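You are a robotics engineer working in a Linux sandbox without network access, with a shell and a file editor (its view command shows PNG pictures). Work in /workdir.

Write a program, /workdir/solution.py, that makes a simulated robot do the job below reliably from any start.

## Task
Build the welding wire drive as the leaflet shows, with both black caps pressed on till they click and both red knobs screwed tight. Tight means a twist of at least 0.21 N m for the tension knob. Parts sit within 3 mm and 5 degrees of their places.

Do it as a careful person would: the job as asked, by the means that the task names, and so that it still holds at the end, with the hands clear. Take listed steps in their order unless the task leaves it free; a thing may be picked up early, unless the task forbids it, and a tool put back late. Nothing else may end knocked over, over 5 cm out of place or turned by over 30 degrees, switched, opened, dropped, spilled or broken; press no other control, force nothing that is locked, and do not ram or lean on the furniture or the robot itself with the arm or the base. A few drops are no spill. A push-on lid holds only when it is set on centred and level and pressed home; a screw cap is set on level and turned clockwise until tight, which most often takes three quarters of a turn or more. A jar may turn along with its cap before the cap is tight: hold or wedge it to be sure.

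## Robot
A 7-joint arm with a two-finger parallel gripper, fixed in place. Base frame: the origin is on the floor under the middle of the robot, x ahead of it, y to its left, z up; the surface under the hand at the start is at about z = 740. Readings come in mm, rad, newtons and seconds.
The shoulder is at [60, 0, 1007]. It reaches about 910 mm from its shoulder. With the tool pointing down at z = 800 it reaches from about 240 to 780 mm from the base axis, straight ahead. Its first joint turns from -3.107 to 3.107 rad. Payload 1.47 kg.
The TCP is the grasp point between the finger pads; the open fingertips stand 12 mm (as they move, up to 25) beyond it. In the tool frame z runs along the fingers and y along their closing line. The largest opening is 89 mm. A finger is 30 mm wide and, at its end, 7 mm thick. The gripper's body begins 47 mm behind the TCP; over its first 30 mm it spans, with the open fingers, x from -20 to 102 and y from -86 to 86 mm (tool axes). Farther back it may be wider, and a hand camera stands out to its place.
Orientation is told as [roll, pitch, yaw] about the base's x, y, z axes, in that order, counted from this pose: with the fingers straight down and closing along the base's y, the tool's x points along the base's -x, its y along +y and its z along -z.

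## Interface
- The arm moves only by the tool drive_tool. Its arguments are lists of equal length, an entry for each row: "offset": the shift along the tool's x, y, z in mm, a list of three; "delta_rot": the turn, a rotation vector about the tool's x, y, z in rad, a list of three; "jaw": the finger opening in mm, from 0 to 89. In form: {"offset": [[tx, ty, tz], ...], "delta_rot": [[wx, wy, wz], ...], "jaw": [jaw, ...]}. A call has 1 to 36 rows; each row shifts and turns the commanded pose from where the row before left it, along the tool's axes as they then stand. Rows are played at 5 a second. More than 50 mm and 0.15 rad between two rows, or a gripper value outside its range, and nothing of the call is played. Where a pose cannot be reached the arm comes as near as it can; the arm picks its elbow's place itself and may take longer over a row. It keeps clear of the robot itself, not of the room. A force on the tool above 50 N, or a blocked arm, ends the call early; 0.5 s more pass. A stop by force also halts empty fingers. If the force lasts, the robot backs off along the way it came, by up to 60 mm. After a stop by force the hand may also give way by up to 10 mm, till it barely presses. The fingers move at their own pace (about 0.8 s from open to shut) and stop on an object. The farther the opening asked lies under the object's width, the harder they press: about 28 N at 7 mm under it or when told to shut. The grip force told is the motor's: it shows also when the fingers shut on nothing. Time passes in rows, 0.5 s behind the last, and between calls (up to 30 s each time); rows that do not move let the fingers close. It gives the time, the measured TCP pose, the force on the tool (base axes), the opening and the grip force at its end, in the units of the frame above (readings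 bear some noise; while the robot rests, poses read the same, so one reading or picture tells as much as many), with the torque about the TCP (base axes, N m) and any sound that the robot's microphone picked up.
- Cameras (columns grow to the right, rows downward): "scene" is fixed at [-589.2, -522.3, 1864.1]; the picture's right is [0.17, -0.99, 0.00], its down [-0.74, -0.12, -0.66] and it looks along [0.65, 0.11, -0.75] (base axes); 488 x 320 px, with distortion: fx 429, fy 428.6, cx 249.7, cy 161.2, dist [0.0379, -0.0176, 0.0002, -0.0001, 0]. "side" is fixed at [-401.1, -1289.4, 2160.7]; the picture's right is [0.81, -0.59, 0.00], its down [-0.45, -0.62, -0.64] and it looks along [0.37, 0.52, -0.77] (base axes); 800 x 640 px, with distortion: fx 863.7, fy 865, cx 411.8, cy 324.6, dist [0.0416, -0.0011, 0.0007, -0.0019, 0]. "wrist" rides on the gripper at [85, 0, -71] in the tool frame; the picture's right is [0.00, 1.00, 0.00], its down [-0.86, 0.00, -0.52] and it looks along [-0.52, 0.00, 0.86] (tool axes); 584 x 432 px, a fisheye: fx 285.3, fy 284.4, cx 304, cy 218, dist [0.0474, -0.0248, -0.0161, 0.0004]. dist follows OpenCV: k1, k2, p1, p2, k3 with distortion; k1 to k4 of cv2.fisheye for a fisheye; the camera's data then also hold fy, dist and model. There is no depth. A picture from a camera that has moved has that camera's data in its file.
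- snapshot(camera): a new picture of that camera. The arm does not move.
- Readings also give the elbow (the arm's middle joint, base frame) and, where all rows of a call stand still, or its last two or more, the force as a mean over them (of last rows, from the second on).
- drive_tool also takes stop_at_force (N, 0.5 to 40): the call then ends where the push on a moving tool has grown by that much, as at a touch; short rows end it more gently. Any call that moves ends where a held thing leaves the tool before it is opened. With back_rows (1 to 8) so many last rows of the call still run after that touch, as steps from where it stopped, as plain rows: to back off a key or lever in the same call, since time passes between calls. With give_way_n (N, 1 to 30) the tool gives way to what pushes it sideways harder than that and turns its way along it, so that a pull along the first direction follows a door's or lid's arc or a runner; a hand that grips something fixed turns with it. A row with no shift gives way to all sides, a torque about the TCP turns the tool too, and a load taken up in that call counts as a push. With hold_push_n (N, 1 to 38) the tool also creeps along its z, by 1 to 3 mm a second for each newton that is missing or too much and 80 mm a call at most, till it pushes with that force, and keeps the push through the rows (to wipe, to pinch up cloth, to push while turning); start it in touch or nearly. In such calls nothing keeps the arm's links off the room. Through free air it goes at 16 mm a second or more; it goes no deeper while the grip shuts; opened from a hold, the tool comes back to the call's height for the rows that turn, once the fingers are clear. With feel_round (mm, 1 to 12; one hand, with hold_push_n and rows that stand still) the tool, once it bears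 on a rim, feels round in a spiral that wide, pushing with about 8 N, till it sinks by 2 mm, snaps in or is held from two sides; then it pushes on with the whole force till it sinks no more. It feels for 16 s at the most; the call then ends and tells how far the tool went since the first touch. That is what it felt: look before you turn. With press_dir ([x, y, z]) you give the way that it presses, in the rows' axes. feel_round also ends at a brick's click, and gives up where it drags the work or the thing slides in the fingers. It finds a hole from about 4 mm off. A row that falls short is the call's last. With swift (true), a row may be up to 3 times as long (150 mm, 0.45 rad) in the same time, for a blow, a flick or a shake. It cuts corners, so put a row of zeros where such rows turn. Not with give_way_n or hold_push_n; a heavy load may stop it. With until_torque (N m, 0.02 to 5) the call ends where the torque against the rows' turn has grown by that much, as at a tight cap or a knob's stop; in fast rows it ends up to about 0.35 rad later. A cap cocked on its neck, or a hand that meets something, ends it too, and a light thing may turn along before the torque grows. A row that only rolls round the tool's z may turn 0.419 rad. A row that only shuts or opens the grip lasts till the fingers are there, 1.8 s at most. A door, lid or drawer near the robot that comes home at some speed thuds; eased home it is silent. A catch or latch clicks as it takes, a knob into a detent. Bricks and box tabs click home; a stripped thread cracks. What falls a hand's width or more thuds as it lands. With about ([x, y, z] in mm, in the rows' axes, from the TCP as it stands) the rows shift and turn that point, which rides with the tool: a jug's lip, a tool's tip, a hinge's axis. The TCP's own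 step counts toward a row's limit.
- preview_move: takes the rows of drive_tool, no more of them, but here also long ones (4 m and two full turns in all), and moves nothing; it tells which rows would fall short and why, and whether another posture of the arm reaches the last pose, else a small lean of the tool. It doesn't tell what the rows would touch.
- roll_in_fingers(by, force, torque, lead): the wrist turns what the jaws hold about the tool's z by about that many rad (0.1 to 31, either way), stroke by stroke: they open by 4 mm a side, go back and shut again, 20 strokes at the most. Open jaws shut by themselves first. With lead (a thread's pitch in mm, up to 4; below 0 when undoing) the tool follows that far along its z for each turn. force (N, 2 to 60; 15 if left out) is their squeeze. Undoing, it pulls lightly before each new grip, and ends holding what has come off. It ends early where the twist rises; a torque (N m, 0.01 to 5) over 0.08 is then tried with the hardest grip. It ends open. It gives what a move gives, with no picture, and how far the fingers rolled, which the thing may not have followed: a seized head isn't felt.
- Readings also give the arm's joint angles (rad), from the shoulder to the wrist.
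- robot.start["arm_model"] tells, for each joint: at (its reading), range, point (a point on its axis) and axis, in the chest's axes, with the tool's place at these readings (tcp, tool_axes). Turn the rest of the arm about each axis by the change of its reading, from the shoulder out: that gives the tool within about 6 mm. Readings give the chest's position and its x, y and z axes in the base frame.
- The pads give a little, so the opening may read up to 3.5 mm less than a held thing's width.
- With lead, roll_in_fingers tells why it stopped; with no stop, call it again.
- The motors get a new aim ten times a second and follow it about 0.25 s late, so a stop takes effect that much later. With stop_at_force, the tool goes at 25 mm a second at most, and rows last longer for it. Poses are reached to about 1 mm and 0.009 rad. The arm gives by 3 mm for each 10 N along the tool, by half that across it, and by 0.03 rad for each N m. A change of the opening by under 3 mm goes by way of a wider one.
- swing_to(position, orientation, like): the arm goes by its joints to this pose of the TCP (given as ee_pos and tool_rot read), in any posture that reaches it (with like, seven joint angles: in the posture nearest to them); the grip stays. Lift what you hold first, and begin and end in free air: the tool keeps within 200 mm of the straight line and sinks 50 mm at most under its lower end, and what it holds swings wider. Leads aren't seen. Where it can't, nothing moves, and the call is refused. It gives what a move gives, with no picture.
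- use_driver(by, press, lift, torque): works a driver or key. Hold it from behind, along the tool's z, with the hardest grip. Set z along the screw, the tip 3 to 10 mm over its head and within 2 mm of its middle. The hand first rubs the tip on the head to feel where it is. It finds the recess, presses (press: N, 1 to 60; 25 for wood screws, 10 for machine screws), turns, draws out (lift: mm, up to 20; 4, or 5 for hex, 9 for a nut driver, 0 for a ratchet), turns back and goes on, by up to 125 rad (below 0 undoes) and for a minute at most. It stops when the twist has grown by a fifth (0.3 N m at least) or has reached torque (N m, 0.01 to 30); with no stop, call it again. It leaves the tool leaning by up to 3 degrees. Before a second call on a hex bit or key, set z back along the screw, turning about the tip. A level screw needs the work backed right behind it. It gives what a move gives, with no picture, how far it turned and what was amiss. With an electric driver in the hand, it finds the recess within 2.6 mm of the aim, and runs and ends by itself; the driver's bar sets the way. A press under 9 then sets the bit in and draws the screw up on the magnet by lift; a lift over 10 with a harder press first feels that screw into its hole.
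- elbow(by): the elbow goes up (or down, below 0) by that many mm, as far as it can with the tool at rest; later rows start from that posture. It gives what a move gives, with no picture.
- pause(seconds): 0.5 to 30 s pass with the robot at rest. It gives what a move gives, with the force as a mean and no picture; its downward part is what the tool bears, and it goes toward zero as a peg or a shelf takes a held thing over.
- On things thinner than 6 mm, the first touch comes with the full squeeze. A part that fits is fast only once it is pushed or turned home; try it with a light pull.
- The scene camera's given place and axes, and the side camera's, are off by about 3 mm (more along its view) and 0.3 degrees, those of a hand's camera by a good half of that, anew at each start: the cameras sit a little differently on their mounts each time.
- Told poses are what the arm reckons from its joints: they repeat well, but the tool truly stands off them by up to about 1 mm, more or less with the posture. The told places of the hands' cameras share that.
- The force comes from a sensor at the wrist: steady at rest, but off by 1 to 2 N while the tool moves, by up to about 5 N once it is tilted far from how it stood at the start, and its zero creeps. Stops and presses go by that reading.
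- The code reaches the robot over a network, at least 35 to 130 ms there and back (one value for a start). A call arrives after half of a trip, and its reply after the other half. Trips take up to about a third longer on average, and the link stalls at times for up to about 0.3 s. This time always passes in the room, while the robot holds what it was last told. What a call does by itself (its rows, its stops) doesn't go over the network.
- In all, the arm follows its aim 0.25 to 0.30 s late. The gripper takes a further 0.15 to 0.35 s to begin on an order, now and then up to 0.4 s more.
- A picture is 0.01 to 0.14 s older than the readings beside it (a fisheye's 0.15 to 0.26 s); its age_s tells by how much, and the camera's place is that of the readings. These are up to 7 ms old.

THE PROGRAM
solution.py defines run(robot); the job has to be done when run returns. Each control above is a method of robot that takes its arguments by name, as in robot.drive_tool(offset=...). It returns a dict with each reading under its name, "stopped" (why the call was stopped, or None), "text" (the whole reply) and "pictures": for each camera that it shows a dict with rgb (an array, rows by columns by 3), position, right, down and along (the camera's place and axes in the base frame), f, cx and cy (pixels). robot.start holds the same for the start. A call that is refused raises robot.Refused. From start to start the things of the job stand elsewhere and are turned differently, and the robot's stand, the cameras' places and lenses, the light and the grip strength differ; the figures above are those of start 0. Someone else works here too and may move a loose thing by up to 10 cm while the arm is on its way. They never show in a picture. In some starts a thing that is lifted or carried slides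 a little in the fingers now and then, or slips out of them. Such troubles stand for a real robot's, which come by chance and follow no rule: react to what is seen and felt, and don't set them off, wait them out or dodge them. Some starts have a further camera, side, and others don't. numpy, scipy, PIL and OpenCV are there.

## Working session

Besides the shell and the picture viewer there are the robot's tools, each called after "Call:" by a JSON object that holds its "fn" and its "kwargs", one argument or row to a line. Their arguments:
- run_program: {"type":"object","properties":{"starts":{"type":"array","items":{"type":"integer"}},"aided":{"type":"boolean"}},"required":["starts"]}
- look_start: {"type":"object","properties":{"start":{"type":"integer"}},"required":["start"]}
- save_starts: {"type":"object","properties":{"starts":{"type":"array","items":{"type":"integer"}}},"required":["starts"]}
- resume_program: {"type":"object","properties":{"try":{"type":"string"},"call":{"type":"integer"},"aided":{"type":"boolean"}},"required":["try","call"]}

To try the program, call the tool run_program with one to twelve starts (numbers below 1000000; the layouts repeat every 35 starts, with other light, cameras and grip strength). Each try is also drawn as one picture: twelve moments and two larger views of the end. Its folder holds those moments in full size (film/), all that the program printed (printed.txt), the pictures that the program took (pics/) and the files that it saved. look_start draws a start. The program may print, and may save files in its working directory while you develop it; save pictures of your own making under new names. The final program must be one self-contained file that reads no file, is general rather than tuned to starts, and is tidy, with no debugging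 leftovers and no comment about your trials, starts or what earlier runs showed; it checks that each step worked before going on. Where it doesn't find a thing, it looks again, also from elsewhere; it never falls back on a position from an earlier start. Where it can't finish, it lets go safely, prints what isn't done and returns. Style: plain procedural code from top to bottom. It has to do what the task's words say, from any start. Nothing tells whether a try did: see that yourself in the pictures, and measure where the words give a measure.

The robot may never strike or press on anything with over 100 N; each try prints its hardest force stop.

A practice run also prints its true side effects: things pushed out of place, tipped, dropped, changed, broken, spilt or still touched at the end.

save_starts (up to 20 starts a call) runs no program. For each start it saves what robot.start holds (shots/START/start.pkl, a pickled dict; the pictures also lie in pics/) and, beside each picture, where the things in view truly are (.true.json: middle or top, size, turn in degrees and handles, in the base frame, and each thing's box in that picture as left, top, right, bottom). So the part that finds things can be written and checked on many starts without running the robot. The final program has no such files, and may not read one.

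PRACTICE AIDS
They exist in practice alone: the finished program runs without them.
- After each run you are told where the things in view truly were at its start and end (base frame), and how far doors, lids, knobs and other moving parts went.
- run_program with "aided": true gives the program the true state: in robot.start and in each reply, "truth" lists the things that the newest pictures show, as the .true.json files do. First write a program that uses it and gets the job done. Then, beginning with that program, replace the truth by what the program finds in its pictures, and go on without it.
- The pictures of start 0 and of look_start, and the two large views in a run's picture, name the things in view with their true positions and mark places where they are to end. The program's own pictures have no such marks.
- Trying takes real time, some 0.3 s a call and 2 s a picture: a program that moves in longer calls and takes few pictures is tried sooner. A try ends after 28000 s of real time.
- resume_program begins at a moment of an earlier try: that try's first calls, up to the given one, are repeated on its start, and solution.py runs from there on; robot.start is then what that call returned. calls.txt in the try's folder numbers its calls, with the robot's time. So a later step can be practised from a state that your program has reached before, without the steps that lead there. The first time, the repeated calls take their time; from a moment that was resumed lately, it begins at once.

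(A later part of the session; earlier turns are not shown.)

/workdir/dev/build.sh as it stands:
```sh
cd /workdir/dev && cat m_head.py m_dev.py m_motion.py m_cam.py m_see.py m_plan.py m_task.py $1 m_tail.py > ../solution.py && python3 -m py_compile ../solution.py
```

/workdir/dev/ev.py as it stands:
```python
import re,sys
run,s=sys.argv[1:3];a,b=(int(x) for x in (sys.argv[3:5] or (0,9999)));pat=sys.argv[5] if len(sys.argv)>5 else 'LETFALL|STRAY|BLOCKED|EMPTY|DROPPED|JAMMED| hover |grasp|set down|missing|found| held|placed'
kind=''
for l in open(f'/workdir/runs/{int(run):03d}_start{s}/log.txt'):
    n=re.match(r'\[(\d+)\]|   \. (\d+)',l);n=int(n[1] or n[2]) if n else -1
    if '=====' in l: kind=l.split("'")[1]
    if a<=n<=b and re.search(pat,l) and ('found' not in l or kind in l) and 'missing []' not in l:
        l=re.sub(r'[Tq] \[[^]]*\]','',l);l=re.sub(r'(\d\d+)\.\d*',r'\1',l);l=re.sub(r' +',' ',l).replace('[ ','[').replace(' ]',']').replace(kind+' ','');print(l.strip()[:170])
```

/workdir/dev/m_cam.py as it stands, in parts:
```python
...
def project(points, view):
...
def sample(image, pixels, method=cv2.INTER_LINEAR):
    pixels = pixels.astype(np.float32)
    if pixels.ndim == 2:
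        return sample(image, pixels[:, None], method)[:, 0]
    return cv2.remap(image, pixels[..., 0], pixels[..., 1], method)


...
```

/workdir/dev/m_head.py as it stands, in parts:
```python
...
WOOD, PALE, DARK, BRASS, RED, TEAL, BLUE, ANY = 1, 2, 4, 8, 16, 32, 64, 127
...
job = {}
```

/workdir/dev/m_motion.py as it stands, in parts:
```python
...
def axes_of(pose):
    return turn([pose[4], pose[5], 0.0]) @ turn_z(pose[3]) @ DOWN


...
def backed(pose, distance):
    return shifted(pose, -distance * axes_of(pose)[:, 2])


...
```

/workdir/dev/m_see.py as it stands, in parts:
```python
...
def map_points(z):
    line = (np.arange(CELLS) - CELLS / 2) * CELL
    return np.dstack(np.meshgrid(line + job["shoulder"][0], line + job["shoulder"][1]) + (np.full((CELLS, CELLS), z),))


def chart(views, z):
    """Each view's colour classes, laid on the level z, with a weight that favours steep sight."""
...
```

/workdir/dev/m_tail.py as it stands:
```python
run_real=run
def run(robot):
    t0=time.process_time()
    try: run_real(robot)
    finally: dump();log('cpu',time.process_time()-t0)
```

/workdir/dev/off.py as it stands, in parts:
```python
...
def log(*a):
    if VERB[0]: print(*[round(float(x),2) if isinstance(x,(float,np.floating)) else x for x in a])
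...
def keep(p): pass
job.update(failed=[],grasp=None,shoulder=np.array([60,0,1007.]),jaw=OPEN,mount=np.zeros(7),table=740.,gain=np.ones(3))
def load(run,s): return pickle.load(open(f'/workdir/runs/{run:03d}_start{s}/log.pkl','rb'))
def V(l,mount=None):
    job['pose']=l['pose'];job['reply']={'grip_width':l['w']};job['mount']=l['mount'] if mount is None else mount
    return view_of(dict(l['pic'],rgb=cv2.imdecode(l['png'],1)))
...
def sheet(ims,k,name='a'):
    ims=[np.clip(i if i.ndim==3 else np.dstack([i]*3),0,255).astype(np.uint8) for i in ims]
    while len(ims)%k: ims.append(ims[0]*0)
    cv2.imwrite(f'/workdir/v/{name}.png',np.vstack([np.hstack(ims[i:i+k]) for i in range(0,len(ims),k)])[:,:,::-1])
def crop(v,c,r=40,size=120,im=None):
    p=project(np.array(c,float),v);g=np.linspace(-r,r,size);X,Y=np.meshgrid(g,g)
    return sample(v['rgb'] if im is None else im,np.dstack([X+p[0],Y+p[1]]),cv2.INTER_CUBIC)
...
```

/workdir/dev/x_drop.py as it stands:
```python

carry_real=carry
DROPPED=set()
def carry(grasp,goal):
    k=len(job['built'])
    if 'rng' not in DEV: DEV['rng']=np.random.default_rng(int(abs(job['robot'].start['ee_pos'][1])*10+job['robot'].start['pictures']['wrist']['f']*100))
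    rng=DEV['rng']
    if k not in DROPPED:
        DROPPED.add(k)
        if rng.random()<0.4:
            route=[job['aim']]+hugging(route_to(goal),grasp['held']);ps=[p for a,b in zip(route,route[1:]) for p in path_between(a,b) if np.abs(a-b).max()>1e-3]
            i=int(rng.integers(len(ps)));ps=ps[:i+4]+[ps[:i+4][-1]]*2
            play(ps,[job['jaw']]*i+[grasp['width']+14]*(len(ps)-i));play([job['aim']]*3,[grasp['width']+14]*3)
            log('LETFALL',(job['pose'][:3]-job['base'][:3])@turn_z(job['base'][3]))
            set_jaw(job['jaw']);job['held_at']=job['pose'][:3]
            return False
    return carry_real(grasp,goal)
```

```bash
cd /workdir && sed -i 's/job.update(failed=\[\],/job.update(look_alikes=[],doubted=[],failed=[],/' dev/off.py; (python3 dev/plan35.py 12:3 12:13 11:33 12:29 > /tmp/a.txt 2>&1 &  python3 dev/plan35.py 11:24 11:11 11:16 12:26 > /tmp/b.txt 2>&1; wait); cat /tmp/a.txt /tmp/b.txt | tail -12 | sed 's/ open [0-9]*//g; s/ spin [-0-9.]*//g'; sh dev/build.sh x_drop.py
```

```text
3 13 1.21 167(guide up1 r767 lean 1.08>1.08 down 2) 13(l cap up1 r721 lean 0.20>0.20 down 2) 44 s
13 13 1.17 16(guide up0 r468 lean 0.49>1.08 down 2) 50 s
33 13 1.03 17( gear up1 r874 lean 1.08>1.08 down 1) 13( knob up1 r729 lean 0.20>0.20 down 1) 43 s
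29 13 1.13 14( roll up1 r792 lean 0.35>0.35 down 2) 13(l cap up1 r736 lean 0.20>0.20 down 1) 15( knob up1 r816 lean 0.50>0.50 down 1) 35 s
24 13 1.24 15(guide up0 r534 lean 0.49>1.08 down 1) 47 s
11 13 1.25 30(guide up0 r660 lean 0.00>0.00 down 17) 46 s
16 13 1.12 14( gear up1 r769 lean 0.35>0.35 down 1) 15(l cap up1 r825 lean 0.65>0.65 down 2) 15( knob up1 r837 lean 0.65>0.65 down 2) 39 s
26 13 1.05 15(e arm up1 r812 lean 0.50>0.50 down 1) 37 s
```

Call:
{"fn": "run_program", "kwargs": {
  "starts": [12,14,15,17,19,20,25,27],
  "aided": true
}}

```text
start 12: the program ran to its end; ended at 1257 s after 481 calls; force stops 0; side effects: none; picture: runs/014_start12/film.png
truly, at the start (base frame, mm): wire drive base middle [388.0, 281.0, 783.0], turned 46.0 degrees; drive pinion middle [50.0, 640.0, 752.0], turned 33.0 degrees; wire guide middle [330.0, 487.0, 757.0], turned -43.0 degrees; roll gear middle [92.0, 411.0, 752.0], turned -150.0 degrees; feed roll middle [211.0, 455.0, 747.0], turned -88.0 degrees; pressure arm middle [641.0, 10.0, 752.0], turned 128.0 degrees; wire guide middle [157.0, 355.0, 757.0], turned -1.0 degrees; roll gear middle [98.0, 535.0, 752.0], turned 133.0 degrees; feed roll middle [148.0, 717.0, 747.0], turned 65.0 degrees; pressure arm middle [499.0, 131.0, 752.0], turned -34.0 degrees; roll cap middle [374.0, 63.0, 748.0], turned -123.0 degrees; tension knob middle [588.0, 283.0, 752.0], turned -53.0 degrees; roll cap middle [592.0, 86.0, 748.0], turned 28.0 degrees; tension knob middle [544.0, 225.0, 752.0], turned -20.0 degrees
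truly, at the end (base frame, mm): wire drive base middle [388.0, 281.0, 783.0], turned 46.0 degrees; drive pinion middle [428.0, 224.0, 788.0], turned -26.0 degrees; wire guide middle [328.0, 182.0, 784.0], turned -134.0 degrees; roll gear middle [382.0, 207.0, 788.0], turned 166.0 degrees; feed roll middle [444.0, 271.0, 793.0], turned -128.0 degrees; pressure arm middle [415.0, 300.0, 800.0], turned -134.0 degrees; wire guide middle [398.0, 253.0, 784.0], turned -134.0 degrees; roll gear middle [444.0, 272.0, 788.0], turned 87.0 degrees; feed roll middle [382.0, 207.0, 793.0], turned 17.0 degrees; pressure arm middle [352.0, 235.0, 800.0], turned 46.0 degrees; roll cap middle [444.0, 272.0, 810.0], turned -12.0 degrees; tension knob middle [330.0, 213.0, 824.0], turned -40.0 degrees; roll cap middle [381.0, 207.0, 810.0], turned 52.0 degrees; tension knob middle [437.0, 323.0, 824.0], turned -14.0 degrees; leaflet middle [503.0, 641.0, 873.0], turned -51.0 degrees
The wire drive is built: caps clicked, knobs tight.

start 14: the program ran to its end; ended at 1480 s after 590 calls; force stops 0; side effects: none; picture: runs/014_start14/film.png
truly, at the start (base frame, mm): wire drive base middle [521.0, 330.0, 783.0], turned -53.0 degrees; drive pinion middle [436.0, 568.0, 752.0], turned 72.0 degrees; wire guide middle [133.0, 580.0, 757.0], turned 47.0 degrees; roll gear middle [292.0, 396.0, 752.0], turned -137.0 degrees; feed roll middle [405.0, 655.0, 747.0], turned -24.0 degrees; pressure arm middle [557.0, -10.0, 752.0], turned -44.0 degrees; wire guide middle [345.0, 224.0, 757.0], turned 97.0 degrees; roll gear middle [176.0, 430.0, 752.0], turned 97.0 degrees; feed roll middle [250.0, 312.0, 747.0], turned 51.0 degrees; pressure arm middle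 [725.0, -3.0, 752.0], turned 22.0 degrees; roll cap middle [769.0, 213.0, 748.0], turned 84.0 degrees; tension knob middle [657.0, 190.0, 752.0], turned 143.0 degrees; roll cap middle [372.0, 170.0, 748.0], turned -22.0 degrees; tension knob middle [670.0, 54.0, 752.0], turned 68.0 degrees
truly, at the end (base frame, mm): wire drive base middle [521.0, 330.0, 783.0], turned -53.0 degrees; drive pinion middle [459.0, 299.0, 788.0], turned 52.0 degrees; wire guide middle [493.0, 324.0, 784.0], turned -53.0 degrees; roll gear middle [503.0, 277.0, 788.0], turned -163.0 degrees; feed roll middle [503.0, 277.0, 793.0], turned -35.0 degrees; pressure arm middle [536.0, 301.0, 800.0], turned -53.0 degrees; wire guide middle [433.0, 404.0, 784.0], turned 126.0 degrees; roll gear middle [450.0, 348.0, 788.0], turned 74.0 degrees; feed roll middle [450.0, 349.0, 793.0], turned -19.0 degrees; pressure arm middle [482.0, 373.0, 800.0], turned 127.0 degrees; roll cap middle [503.0, 276.0, 810.0], turned 101.0 degrees; tension knob middle [463.0, 398.0, 824.0], turned 148.0 degrees; roll cap middle [449.0, 348.0, 810.0], turned -11.0 degrees; tension knob middle [555.0, 275.0, 824.0], turned 39.0 degrees
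The wire drive is built: caps clicked, knobs tight.

start 15: the program ran to its end; ended at 1637 s after 631 calls; force stops 0; side effects: none; picture: runs/014_start15/film.png
truly, at the start (base frame, mm): wire drive base middle [307.0, -423.0, 783.0], turned -135.0 degrees; drive pinion middle [473.0, -66.0, 752.0], turned 153.0 degrees; wire guide middle [521.0, -134.0, 757.0], turned 43.0 degrees; roll gear middle [205.0, -298.0, 752.0], turned -16.0 degrees; feed roll middle [615.0, -125.0, 747.0], turned -97.0 degrees; pressure arm middle [120.0, -548.0, 752.0], turned 22.0 degrees; wire guide middle [460.0, -200.0, 757.0], turned 154.0 degrees; roll gear middle [393.0, -133.0, 752.0], turned 85.0 degrees; feed roll middle [546.0, -357.0, 747.0], turned -71.0 degrees; pressure arm middle [-8.0, -607.0, 752.0], turned 46.0 degrees; roll cap middle [131.0, -345.0, 748.0], turned -79.0 degrees; tension knob middle [160.0, -618.0, 752.0], turned -51.0 degrees; roll cap middle [241.0, -748.0, 748.0], turned -63.0 degrees; tension knob middle [315.0, -618.0, 752.0], turned -60.0 degrees; leaflet middle [557.0, -604.0, 873.0], turned -143.0 degrees
truly, at the end (base frame, mm): wire drive base middle [306.0, -423.0, 783.0], turned -135.0 degrees; drive pinion middle [267.0, -366.0, 788.0], turned -83.0 degrees; wire guide middle [368.0, -325.0, 784.0], turned 45.0 degrees; roll gear middle [314.0, -350.0, 788.0], turned -14.0 degrees; feed roll middle [251.0, -413.0, 793.0], turned -104.0 degrees; pressure arm middle [343.0, -379.0, 800.0], turned 45.0 degrees; wire guide middle [297.0, -396.0, 784.0], turned -135.0 degrees; roll gear middle [251.0, -413.0, 788.0], turned 27.0 degrees; feed roll middle [315.0, -350.0, 793.0], turned -105.0 degrees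; pressure arm middle [279.0, -443.0, 800.0], turned -135.0 degrees; roll cap middle [251.0, -413.0, 810.0], turned 153.0 degrees; tension knob middle [366.0, -356.0, 824.0], turned -41.0 degrees; roll cap middle [314.0, -350.0, 810.0], turned -41.0 degrees; tension knob middle [257.0, -465.0, 824.0], turned -58.0 degrees; leaflet middle [557.0, -604.0, 873.0], turned -143.0 degrees
The wire drive is built: caps clicked, knobs tight.

start 17: the program ran to its end; ended at 924 s after 393 calls; force stops 0; side effects: none; picture: runs/014_start17/film.png
truly, at the start (base frame, mm): wire drive base middle [429.0, 309.0, 783.0], turned 45.0 degrees; drive pinion middle [269.0, 411.0, 752.0], turned 0.0 degrees; wire guide middle [40.0, 420.0, 757.0], turned 116.0 degrees; roll gear middle [99.0, 465.0, 752.0], turned 170.0 degrees; feed roll middle [174.0, 369.0, 747.0], turned 8.0 degrees; pressure arm middle [444.0, 67.0, 752.0], turned 137.0 degrees; wire guide middle [109.0, 566.0, 757.0], turned -132.0 degrees; roll gear middle [221.0, 310.0, 752.0], turned -54.0 degrees; feed roll middle [155.0, 527.0, 747.0], turned -1.0 degrees; pressure arm middle [665.0, 84.0, 752.0], turned 140.0 degrees; roll cap middle [757.0, 246.0, 748.0], turned -12.0 degrees; tension knob middle [612.0, 3.0, 752.0], turned -33.0 degrees; roll cap middle [554.0, 37.0, 748.0], turned -13.0 degrees; tension knob middle [606.0, 168.0, 752.0], turned 23.0 degrees
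truly, at the end (base frame, mm): wire drive base middle [429.0, 309.0, 783.0], turned 45.0 degrees; drive pinion middle [469.0, 251.0, 788.0], turned -43.0 degrees; wire guide middle [439.0, 281.0, 784.0], turned 46.0 degrees; roll gear middle [421.0, 235.0, 788.0], turned 113.0 degrees; feed roll middle [174.0, 369.0, 747.0], turned 8.0 degrees; pressure arm middle [444.0, 67.0, 752.0], turned 137.0 degrees; wire guide middle [368.0, 210.0, 784.0], turned 45.0 degrees; roll gear middle [490.0, 328.0, 799.0], turned -9.0 degrees; feed roll middle [155.0, 527.0, 747.0], turned -1.0 degrees; pressure arm middle [665.0, 84.0, 752.0], turned 140.0 degrees; roll cap middle [757.0, 246.0, 748.0], turned -12.0 degrees; tension knob middle [612.0, 3.0, 752.0], turned -33.0 degrees; roll cap middle [554.0, 37.0, 748.0], turned -13.0 degrees; tension knob middle [606.0, 168.0, 752.0], turned 23.0 degrees; leaflet middle [607.0, 568.0, 873.0], turned -46.0 degrees
Not fitted: roll gear, feed roll, feed roll, roll cap, roll cap, pressure arm, pressure arm, tension knob, tension knob

start 19: the program ran to its end; ended at 1309 s after 587 calls; force stops 1, the hardest at 50 N; side effects: none; picture: runs/014_start19/film.png
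truly, at the start (base frame, mm): wire drive base middle [491.0, 7.0, 783.0], turned 27.0 degrees; drive pinion middle [526.0, 481.0, 752.0], turned -132.0 degrees; wire guide middle [595.0, 194.0, 757.0], turned 165.0 degrees; roll gear middle [682.0, 320.0, 752.0], turned -38.0 degrees; feed roll middle [368.0, 205.0, 747.0], turned 64.0 degrees; pressure arm middle [409.0, -207.0, 752.0], turned -102.0 degrees; wire guide middle [497.0, 233.0, 757.0], turned -78.0 degrees; roll gear middle [361.0, 376.0, 752.0], turned 166.0 degrees; feed roll middle [374.0, 447.0, 747.0], turned -172.0 degrees; pressure arm middle [376.0, -311.0, 752.0], turned -3.0 degrees; roll cap middle [481.0, -298.0, 748.0], turned 87.0 degrees; tension knob middle [721.0, -220.0, 752.0], turned -105.0 degrees; roll cap middle [631.0, -311.0, 748.0], turned 40.0 degrees; tension knob middle [429.0, -387.0, 752.0], turned -178.0 degrees; leaflet middle [800.0, 36.0, 873.0], turned -93.0 degrees
truly, at the end (base frame, mm): wire drive base middle [491.0, 7.0, 783.0], turned 27.0 degrees; drive pinion middle [510.0, -60.0, 788.0], turned 175.0 degrees; wire guide middle [401.0, -67.0, 784.0], turned 27.0 degrees; roll gear middle [540.0, -20.0, 788.0], turned -38.0 degrees; feed roll middle [540.0, -20.0, 793.0], turned 94.0 degrees; pressure arm middle [442.0, -23.0, 800.0], turned 26.0 degrees; wire guide middle [491.0, -21.0, 784.0], turned -154.0 degrees; roll gear middle [460.0, -60.0, 788.0], turned 119.0 degrees; feed roll middle [459.0, -61.0, 793.0], turned 142.0 degrees; pressure arm middle [522.0, 17.0, 800.0], turned 27.0 degrees; roll cap middle [460.0, -60.0, 810.0], turned 114.0 degrees; tension knob middle [610.0, -516.0, 755.0], turned -67.0 degrees; roll cap middle [540.0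, -20.0, 810.0], turned 66.0 degrees; tension knob middle [413.0, -38.0, 824.0], turned -163.0 degrees; green plug middle [376.0, -533.0, 749.0], turned 0.0 degrees; red plug middle [448.0, -533.0, 749.0], turned 0.0 degrees
Not fitted: tension knob

start 20: the program ran to its end; ended at 1418 s after 515 calls; force stops 0; side effects: none; picture: runs/014_start20/film.png
truly, at the start (base frame, mm): wire drive base middle [446.0, 335.0, 783.0], turned 142.0 degrees; drive pinion middle [211.0, 340.0, 752.0], turned -30.0 degrees; wire guide middle [208.0, 649.0, 757.0], turned -31.0 degrees; roll gear middle [333.0, 722.0, 752.0], turned 164.0 degrees; feed roll middle [387.0, 597.0, 747.0], turned 41.0 degrees; pressure arm middle [707.0, 205.0, 752.0], turned -116.0 degrees; wire guide middle [163.0, 395.0, 757.0], turned -166.0 degrees; roll gear middle [189.0, 529.0, 752.0], turned -98.0 degrees; feed roll middle [113.0, 656.0, 747.0], turned 43.0 degrees; pressure arm middle [333.0, 180.0, 752.0], turned 106.0 degrees; roll cap middle [692.0, 335.0, 748.0], turned 78.0 degrees; tension knob middle [402.0, 123.0, 752.0], turned -93.0 degrees; roll cap middle [566.0, 171.0, 748.0], turned -140.0 degrees; tension knob middle [668.0, 89.0, 752.0], turned 101.0 degrees
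truly, at the end (base frame, mm): wire drive base middle [446.0, 335.0, 783.0], turned 142.0 degrees; drive pinion middle [498.0, 382.0, 788.0], turned -46.0 degrees; wire guide middle [551.0, 287.0, 784.0], turned 143.0 degrees; roll gear middle [449.0, 392.0, 788.0], turned 136.0 degrees; feed roll middle [521.0, 336.0, 793.0], turned -9.0 degrees; pressure arm middle [424.0, 360.0, 800.0], turned 142.0 degrees; wire guide middle [472.0, 348.0, 784.0], turned 143.0 degrees; roll gear middle [520.0, 336.0, 788.0], turned -138.0 degrees; feed roll middle [449.0, 392.0, 793.0], turned 30.0 degrees; pressure arm middle [495.0, 304.0, 800.0], turned -38.0 degrees; roll cap middle [449.0, 392.0, 810.0], turned -176.0 degrees; tension knob middle [399.0, 379.0, 824.0], turned -89.0 degrees; roll cap middle [520.0, 336.0, 810.0], turned -96.0 degrees; tension knob middle [520.0, 284.0, 824.0], turned 114.0 degrees; leaflet middle [597.0, 598.0, 873.0], turned -49.0 degrees
The wire drive is built: caps clicked, knobs tight.

start 25: the program ran to its end; ended at 2005 s after 797 calls; force stops 0; side effects: none; picture: runs/014_start25/film.png
truly, at the start (base frame, mm): wire drive base middle [450.0, 478.0, 783.0], turned -43.0 degrees; drive pinion middle [366.0, 663.0, 752.0], turned -66.0 degrees; wire guide middle [2.0, 608.0, 757.0], turned -161.0 degrees; roll gear middle [328.0, 744.0, 752.0], turned 75.0 degrees; feed roll middle [240.0, 409.0, 747.0], turned -70.0 degrees; pressure arm middle [352.0, 285.0, 752.0], turned -155.0 degrees; wire guide middle [282.0, 364.0, 757.0], turned 129.0 degrees; roll gear middle [130.0, 769.0, 752.0], turned 24.0 degrees; feed roll middle [194.0, 617.0, 747.0], turned -20.0 degrees; pressure arm middle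 [511.0, 204.0, 752.0], turned 5.0 degrees; roll cap middle [547.0, 323.0, 748.0], turned -45.0 degrees; tension knob middle [592.0, 107.0, 752.0], turned 56.0 degrees; roll cap middle [658.0, 74.0, 748.0], turned -137.0 degrees; tension knob middle [636.0, 218.0, 752.0], turned -62.0 degrees; green plug middle [713.0, -40.0, 749.0], turned 45.0 degrees; red plug middle [764.0, 11.0, 749.0], turned 45.0 degrees
truly, at the end (base frame, mm): wire drive base middle [450.0, 478.0, 783.0], turned -43.0 degrees; drive pinion middle [394.0, 436.0, 788.0], turned -80.0 degrees; wire guide middle [350.0, 535.0, 784.0], turned 137.0 degrees; roll gear middle [442.0, 422.0, 788.0], turned 81.0 degrees; feed roll middle [376.0, 482.0, 793.0], turned -109.0 degrees; pressure arm middle [470.0, 452.0, 800.0], turned -42.0 degrees; wire guide middle [424.0, 468.0, 784.0], turned 137.0 degrees; roll gear middle [376.0, 483.0, 788.0], turned 24.0 degrees; feed roll middle [442.0, 421.0, 793.0], turned -35.0 degrees; pressure arm middle [403.0, 513.0, 800.0], turned -43.0 degrees; roll cap middle [376.0, 483.0, 810.0], turned 53.0 degrees; tension knob middle [494.0, 431.0, 824.0], turned 154.0 degrees; roll cap middle [442.0, 422.0, 810.0], turned 29.0 degrees; tension knob middle [380.0, 535.0, 824.0], turned -131.0 degrees
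The wire drive is built: caps clicked, knobs tight.

start 27: the program ran to its end; ended at 1251 s after 485 calls; force stops 0; side effects: none; picture: runs/014_start27/film.png
truly, at the start (base frame, mm): wire drive base middle [392.0, 416.0, 783.0], turned -43.0 degrees; drive pinion middle [324.0, 668.0, 752.0], turned -18.0 degrees; wire guide middle [72.0, 509.0, 757.0], turned -178.0 degrees; roll gear middle [276.0, 298.0, 752.0], turned -108.0 degrees; feed roll middle [123.0, 444.0, 747.0], turned -166.0 degrees; pressure arm middle [518.0, 182.0, 752.0], turned -64.0 degrees; wire guide middle [228.0, 378.0, 757.0], turned 171.0 degrees; roll gear middle [106.0, 591.0, 752.0], turned -60.0 degrees; feed roll middle [-8.0, 627.0, 747.0], turned -140.0 degrees; pressure arm middle [704.0, 182.0, 752.0], turned -155.0 degrees; roll cap middle [335.0, 236.0, 748.0], turned -19.0 degrees; tension knob middle [596.0, 260.0, 752.0], turned -62.0 degrees; roll cap middle [413.0, 141.0, 748.0], turned -17.0 degrees; tension knob middle [633.0, 311.0, 752.0], turned 167.0 degrees
truly, at the end (base frame, mm): wire drive base middle [392.0, 416.0, 783.0], turned -43.0 degrees; drive pinion middle [337.0, 374.0, 788.0], turned -32.0 degrees; wire guide middle [366.0, 406.0, 784.0], turned 137.0 degrees; roll gear middle [319.0, 421.0, 788.0], turned -83.0 degrees; feed roll middle [319.0, 421.0, 793.0], turned 139.0 degrees; pressure arm middle [413.0, 390.0, 800.0], turned 137.0 degrees; wire guide middle [292.0, 474.0, 784.0], turned 136.0 degrees; roll gear middle [385.0, 359.0, 788.0], turned 129.0 degrees; feed roll middle [385.0, 359.0, 793.0], turned -163.0 degrees; pressure arm middle [347.0, 451.0, 800.0], turned -43.0 degrees; roll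 cap middle [319.0, 421.0, 810.0], turned 0.0 degrees; tension knob middle [436.0, 368.0, 824.0], turned -65.0 degrees; roll cap middle [385.0, 360.0, 810.0], turned 10.0 degrees; tension knob middle [323.0, 473.0, 824.0], turned -100.0 degrees; leaflet middle [639.0, 576.0, 873.0], turned -37.0 degrees
The wire drive is built: caps clicked, knobs tight.
```

```bash
cd /workdir; cat runs/014*/log.txt | grep -c LETFALL; python3 dev/rep.py 14 | sed -E 's/[0-9]+:[a-z]+:heard: thud//g; s/[0-9]*:[a-z]*:err[^]]*\]//g; s/[0-9]+:[a-z]+:held[^]]*\],[-0-9.]*//g; s/[0-9]+:[a-z]+:missing[^]]*\]//g; s/[0-9]+:[a-z]+:down/d/g; s/[0-9]+:[a-z]+:STRAY/S/g;s/[0-9]+:[a-z]+:BLOCKED/B/g; s/:LETFALL//g; s/[0-9]+:[a-z]+:hover None/hN/g; s/felt.*worst//' | tr -s ' ' | cut -c1-330; python3 dev/ev.py 14 17 120 400 'STRAY|grasp' | cut -c1-120 | head -8
```

```text
45
start12 [1.2 0. ] | 81:gear 124:gear:EMPTY d 248:cap 321:knob S 362:knob:EMPTY S d 428:knob d
start14 [1. 0.] | 54:guide d 105:pinion 170:roll S 206:roll:EMPTY S d d 270:roll d 322:cap d 373:cap d 429:arm 469:arm S d d 552:knob
start15 [1.2 0. ] | 35:guide S d d d 144:pinion 238:cap d d d 360:arm S B d hN S None 513:knob B B d
start17 [321.9 117. ] | 40:guide 84:guide d 158:pinion:EMPTY 188:pinion:EMPTY 232:gear S 272:gear S None S None S None S None
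start19 [154.4 0. ] | 44:guide d 94:guide d 196:roll 233:err[-3. -1. -4.] 242:roll 350:knob:: the grip shut on nothing 392:err[-4. -3. 1.] B 398:err[ 0. 3. -5.] 422:err[-4. -2. -2.] 425:err[-3. -3. -0.] B 458:err[-3. -4. 8.] 460:knob: in row 31: the force on the tool passed its limit at 50 N (the readin hN S None S None S None S
start20 [1.3 0. ] | 57:guide d 114:pinion S d 165:gear d 237:roll S d 297:roll S d 416:arm S d 
start25 [1.1 0. ] | d d 89:gear:DROPPED d d 143:gear 173:gear:EMPTY 275:cap hN S d d S d 421:arm S d 485:arm 526:knob 555:knob:DROPPED 557:err[ 0. 1. -3.] d d d S d 698:knob d S d
start27 [1.4 0. ] | 39:guide d 118:gear S d 179:gear 236:roll 279:cap 372:knob d d 444:knob
[140] grasp [509 137 785 -0.73 0. 0.] 0.51 44 True
[153] grasp [268 410 777 1.1 0. 0.] 0.0 35 True
[182] grasp [196 444 776 1.27 0. 0.] 0.0 35 True
[211] grasp [197 444 776 1.27 0. 0.] 0.0 35 True
[224] grasp [98 464 777 1.49 0. 0.] 0.0 35 True
[264] STRAY [420 234 788] up [0. 0. 1.] sc 0.51 sh 0.67 TRUE [0.4 0.4 -0.4] tilt 0
[264] grasp [221 310 777 1.09 0. 0.] 0.0 35 True
[304] STRAY None
```

```bash
cd /workdir && python3 dev/ev.py 14 19 338 353 ' hover |set_jaw<pick|over seat|held|screw|FELT|placed|lower_onto' | cut -c1-150; echo; python3 dev/ev.py 14 19 354 600 'found|grasp|hover |STRAY|limit|\. [0-9. ]*pick_up' | cut -c1-135;  python3 dev/ev.py 14 19 455 460 '\. 4' | cut -c1-110
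cat > dev/t3.py <<'E'
exec(open('/workdir/dev/off.py').read())
ims=[]
for s,n,k,r in((17,300,'roll gear',90),(17,304,'roll gear',90),(19,346,'tension knob',90),(19,353,'tension knob',120),(19,394,'tension knob',200)):
    L=load(14,s);l=min(L,key=lambda l:abs(l['n']-n));v=V(l);T=[t for t in l['truth'] if t['name']==k];c=max(T,key=lambda t:t['tilt'])['centre'] if s==17 else backed(l['pose'],-40)[:3]
    ims.append(255*(np.clip(crop(v,c,r,200),0,255)/255)**.8)
sheet(ims,5)
E
python3 dev/t3.py
```

```text
[339] placed [-0.04 -0.14 -0.29] 0.55 [522 17 800] up [-0. -0. 1.] sc 0.83 sh 0.77 TRUE [-0.6 0. -0.2] tilt 0
[341] hover [721 -219 752] up [0. -0. 1.] sc 0.94 sh 0.61 TRUE [-0.8 -0.7 -0.5] tilt 0
. 344 720 set_jaw<pick_up<build_step [722, -219, 775] F [-0.2, 0.6, 0.6] w 30 27
[347] held [-0.62 0.12 1.21] -0.88 [412 -36 853] up [-0. -0. 1.] sc 0.96 sh 0.48 TRUE [1.2 -0.6 0.6] tilt 0 steady 0.96 0.30 [-0.8 -0. -1.2]
. 349 729 lower_onto<fit_on [413, -37, 859] F [-2.5, 1.5, 0.1] w 30 28 stopped in row 1: touch
[349] over seat [-0.33 -0.16 2.37]
. 350 751 screw_knob<fit_on<build_step [414, -40, 858] F [-0.1, 0.8, 0.4] w 0.0 22 fingers rolled: 2.793 strokes: 2 stopped: the grip shut on nothing
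[353] placed [0.04 -0.2 0.2] 0.41 [413 -37 825] up [-0. 0. 1.] sc 0.00 sh 0.19 TRUE [15 -349 -73] tilt 0

[374] found [428 -387 752] up [0. 0. 1.] sc 0.91 sh 0.86 TRUE [0.2 0.2 -0.4] tilt 0
[374] found [610 -516 755] up [-0. 1. -0.] sc 0.70 sh 0.76 TRUE [-0.7 0.4 -0.] tilt 90
[374] grasp [428 -387 775 -0.81 0. 0.] 0.0 43 True
[376] hover [428 -386 752] up [-0. 0. 1.] sc 0.94 sh 0.48 TRUE [0.2 -0.2 -0.5] tilt 0
. 378 798 pick_up<build_step [428, -387, 775] F [-0.3, 0.6, 0.4] w 43 0.1
. 380 801 pick_up<build_step [428, -386, 817] F [-0.1, 0.3, 0.0] w 29 27
[390] grasp [597 -522 771 0.45 0.35 -0.72] 32 43 False
[393] hover [609 -516 755] up [-0. 1. -0.] sc 0.89 sh 0.67 TRUE [0.2 0.6 -0.2] tilt 90
. 396 982 pick_up<build_step [574, -533, 792] F [-2.7, 3.1, 1.8] w 45 0.0 stopped in row 1: touch
[420] found [610 -517 755] up [0. 1. 0.] sc 0.65 sh 0.70 TRUE [-0.1 1.4 -0.3] tilt 90
[420] grasp [595 -523 780 0.4 0.36 -0.85] 27 43 False
[423] hover [610 -517 755] up [0. 1. -0.] sc 0.89 sh 0.64 TRUE [0. 1.1 -0.2] tilt 90
. 426 1028 pick_up<build_step [572, -532, 795] F [-2.6, 5.1, 0.7] w 44 0.2 stopped in row 1: touch
[456] found [603 -520 755] up [0. 1. 0.] sc 0.66 sh 0.64 TRUE [6.8 4.9 -0.] tilt 90
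[456] grasp [600 -522 772 0.41 0.2 -0.46] 44 43 False
[459] hover [609 -516 755] up [0. 1. 0.] sc 0.78 sh 0.72 TRUE [0.4 0.8 -0.2] tilt 90
[459] grasp [591 -524 772 -2.76 0.18 -0.45] 29 43 False
. 460 1087 fly<travel<hover_over [569, -531, 803] F [-2.8, 2.9, 1.2] w 44 0.1 stops so far: 1, the hardest at 50 N stopped in row 31: t
[460] hover None
[481] found [611 -517 755] up [0. 1. 0.] sc 0.69 sh 0.80 TRUE [-1. 1.4 -0.2] tilt 90
[489] STRAY None
[518] STRAY None
[556] STRAY None
[585] STRAY None
. 455 1064 fly<travel<sweep [186, -383, 1045] F [0.1, 1.0, 0.3] w 88 0.0
. 457 1078 fly<travel<hover_over [579, -534, 817] F [-7.9, 3.2, 10] w 46 0.0
. 458 1079 fly<travel<hover_over [579, -533, 817] F [-7.9, 3.3, 10] w 46 0.0
. 460 1087 fly<travel<hover_over [569, -531, 803] F [-2.8, 2.9, 1.2] w 44 0.1 stops so far: 1, the hardest at 
```

View /workdir/v/a.png

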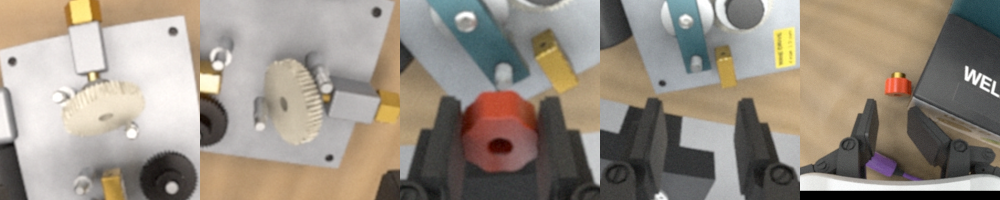

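```bash
cd /workdir
cat > dev/t3.py <<'E'
exec(open('/workdir/dev/off.py').read())
import re
R={};K=[];num=lambda s:np.array(s.replace(',',' ').split(),float)
for d in sorted(glob.glob('runs/01[34]_*')):
    P={l['n']:l['pose'] for l in pickle.load(open(d+'/log.pkl','rb'))};cur=None
    for l in open(d+'/log.txt'):
        m=re.match(r'\[(\d+)\]  held \[(.*?)\] (\S+) ([a-z ]+) \[.*sh (\S+) TRUE \[(.*?)\] tilt (\d+) steady \S+ (\S+) \[(.*?)\]',l)
        if m:
            A=axes_of(P[int(m[1])]);est=num(m[9])@A;tr=(num(m[6])+num(m[9]))@A;cur=dict(k=m[4],est=est,tr=tr,acc=np.any(num(m[2])),tilt=int(m[7]),z=[],felt=0,d=d[-9:],n=m[1],dz=num(m[2])[2])
            if cur['tilt']<30: R.setdefault(m[4],[]).append(cur)
        m=re.search(r'(over seat|FELT) \[(.*?)\]',l)
        if m and cur: cur['z'].append(num(m[2])[2]+cur['dz']);cur['felt']+=m[1]=='FELT'
for k,c in R.items():
    tr=np.array([x['tr'] for x in c]);est=np.array([x['est'] for x in c]);a=np.array([x['acc'] for x in c])
    print(k,len(c),'acc',a.sum(),'true x %.1f sd %.1f, y sd %.1f, z max %.1f'%(tr[:,0].mean(),tr[:,0].std(),tr[:,1].std(),np.abs(tr[:,2]).max()),'est-true x %.1f sd %.1f'%((est-tr)[:,0].mean(),(est-tr)[:,0].std()),'tilt max',max(x['tilt'] for x in c),'felt',sum(x['felt']>0 for x in c),'final z',np.percentile([x['z'][-1] for x in c if x['z']],[0,50,90,100]).round(1),'acc(est,true)',[(round(float(x['est'][0]),1),round(float(x['tr'][0]),1)) for x in c if x['acc']][:7])
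print('knob z',sorted([np.round(x['z'],1).tolist() for x in R['tension knob']]))
E
python3 dev/t3.py
```

```text
wire guide 31 acc 19 true x 0.1 sd 0.5, y sd 0.5, z max 2.4 est-true x -0.3 sd 0.9 tilt max 1 felt 8 final z [-0.8  0.3  0.8  2.3] acc(est,true) [(-0.4, 0.2), (-0.9, 0.2), (0.7, 1.5), (0.1, 0.5), (-0.1, 0.3), (-0.8, -0.3), (0.2, 0.4)]
drive pinion 14 acc 2 true x -0.2 sd 0.5, y sd 0.3, z max 2.1 est-true x -0.6 sd 0.7 tilt max 0 felt 0 final z [-0.9  0.1  0.6  0.7] acc(est,true) [(-1.0, 0.1), (-0.4, -0.4)]
roll gear 24 acc 2 true x -0.3 sd 0.6, y sd 0.4, z max 2.2 est-true x 0.5 sd 0.5 tilt max 0 felt 3 final z [-0.7  0.2  0.6  0.8] acc(est,true) [(-0.1, -1.3), (-0.6, -0.9)]
feed roll 21 acc 3 true x -0.7 sd 0.5, y sd 0.3, z max 4.9 est-true x 0.7 sd 1.2 tilt max 0 felt 12 final z [-2.2 -0.2  0.3  1.3] acc(est,true) [(-0.8, -0.5), (4.5, -0.4), (-0.9, -1.7)]
roll cap 21 acc 6 true x -0.5 sd 1.0, y sd 0.4, z max 2.5 est-true x -1.1 sd 1.3 tilt max 0 felt 13 final z [-0.1  0.8  1.9  2.2] acc(est,true) [(-2.3, -0.4), (-2.8, -1.3), (-3.4, -0.3), (-1.8, -0.5), (0.0, -1.5), (-3.1, -1.1)]
pressure arm 20 acc 5 true x 0.4 sd 0.6, y sd 0.3, z max 4.0 est-true x -0.2 sd 0.9 tilt max 1 felt 10 final z [-1.7 -0.4  0.1  3.7] acc(est,true) [(-0.7, 0.6), (3.0, 1.1), (1.4, 0.3), (-0.6, -0.7), (-0.3, -0.2)]
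tension knob 18 acc 7 true x 0.1 sd 0.5, y sd 0.4, z max 1.9 est-true x -1.0 sd 1.0 tilt max 1 felt 6 final z [-1.2 -0.4 -0.   3.6] acc(est,true) [(-0.5, 0.6), (-0.7, 0.0), (-1.6, 0.3), (-0.8, 0.5), (-1.8, 0.9), (-0.9, 0.1), (2.0, 0.3)]
knob z [[-1.1], [-0.8], [-0.6], [-0.5], [-0.4], [-0.4], [-0.3], [-0.3], [-0.2], [0.0], [-0.0], [3.2, -0.8], [3.6], [4.4, -1.2], [4.9, -1.0], [5.3, -1.0], [6.0, -1.0], [6.3, -0.3]]
```

```bash
cd /workdir && cat >> dev/t3.py <<'E'
print([(x['k'][-5:],x['d'],x['n'],x['tr'].round(1).tolist(),np.round(x['z'],1).tolist()) for c in R.values() for x in c if abs(x['tr'][2])>2.6 or abs(x['tr'][0])>2 or (x['z'] and x['z'][-1]>2.25)])
E
python3 dev/t3.py | tail -1
cat > dev/t4.py <<'E'
exec(open('/workdir/dev/off.py').read());exec(open('/workdir/dev/m_task.py').read())
ims=[]
for r,s in((14,19),(13,1),(13,2),(14,12)):
    L=load(r,s);h=[l for l in L if l['tag']=='look_again'][0];vs=[V(l,h['mount']) for l in L if l['tag']=='sweep' and l['n']<h['n']];job.update(base=h['base'],table=h['table'])
    P=map_points(job['table']);W=[w for _,w in chart(vs,job['table'])];im=sum(w[...,None]*sample(v['rgb'],project(P,v)) for v,w in zip(vs,W))/(sum(W)[...,None]+1e-5)
    ims.append(cv2.resize(im[:,280:],(240,408),interpolation=cv2.INTER_AREA))
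sheet(ims,4)
E
python3 dev/t4.py
```

```text
[('guide', '13_start2', '157', [0.3, 0.0, 0.8], [2.3]), (' roll', '4_start12', '183', [-0.4, -0.1, 4.9], [18.9, 3.0, 2.9, 1.3]), ('e arm', '13_start6', '457', [1.1, -0.3, 4.0], [28.3, 4.6, 4.6, 4.6, 4.6, 3.7]), (' knob', '4_start19', '347', [0.5, 0.6, 0.6], [3.6])]
```

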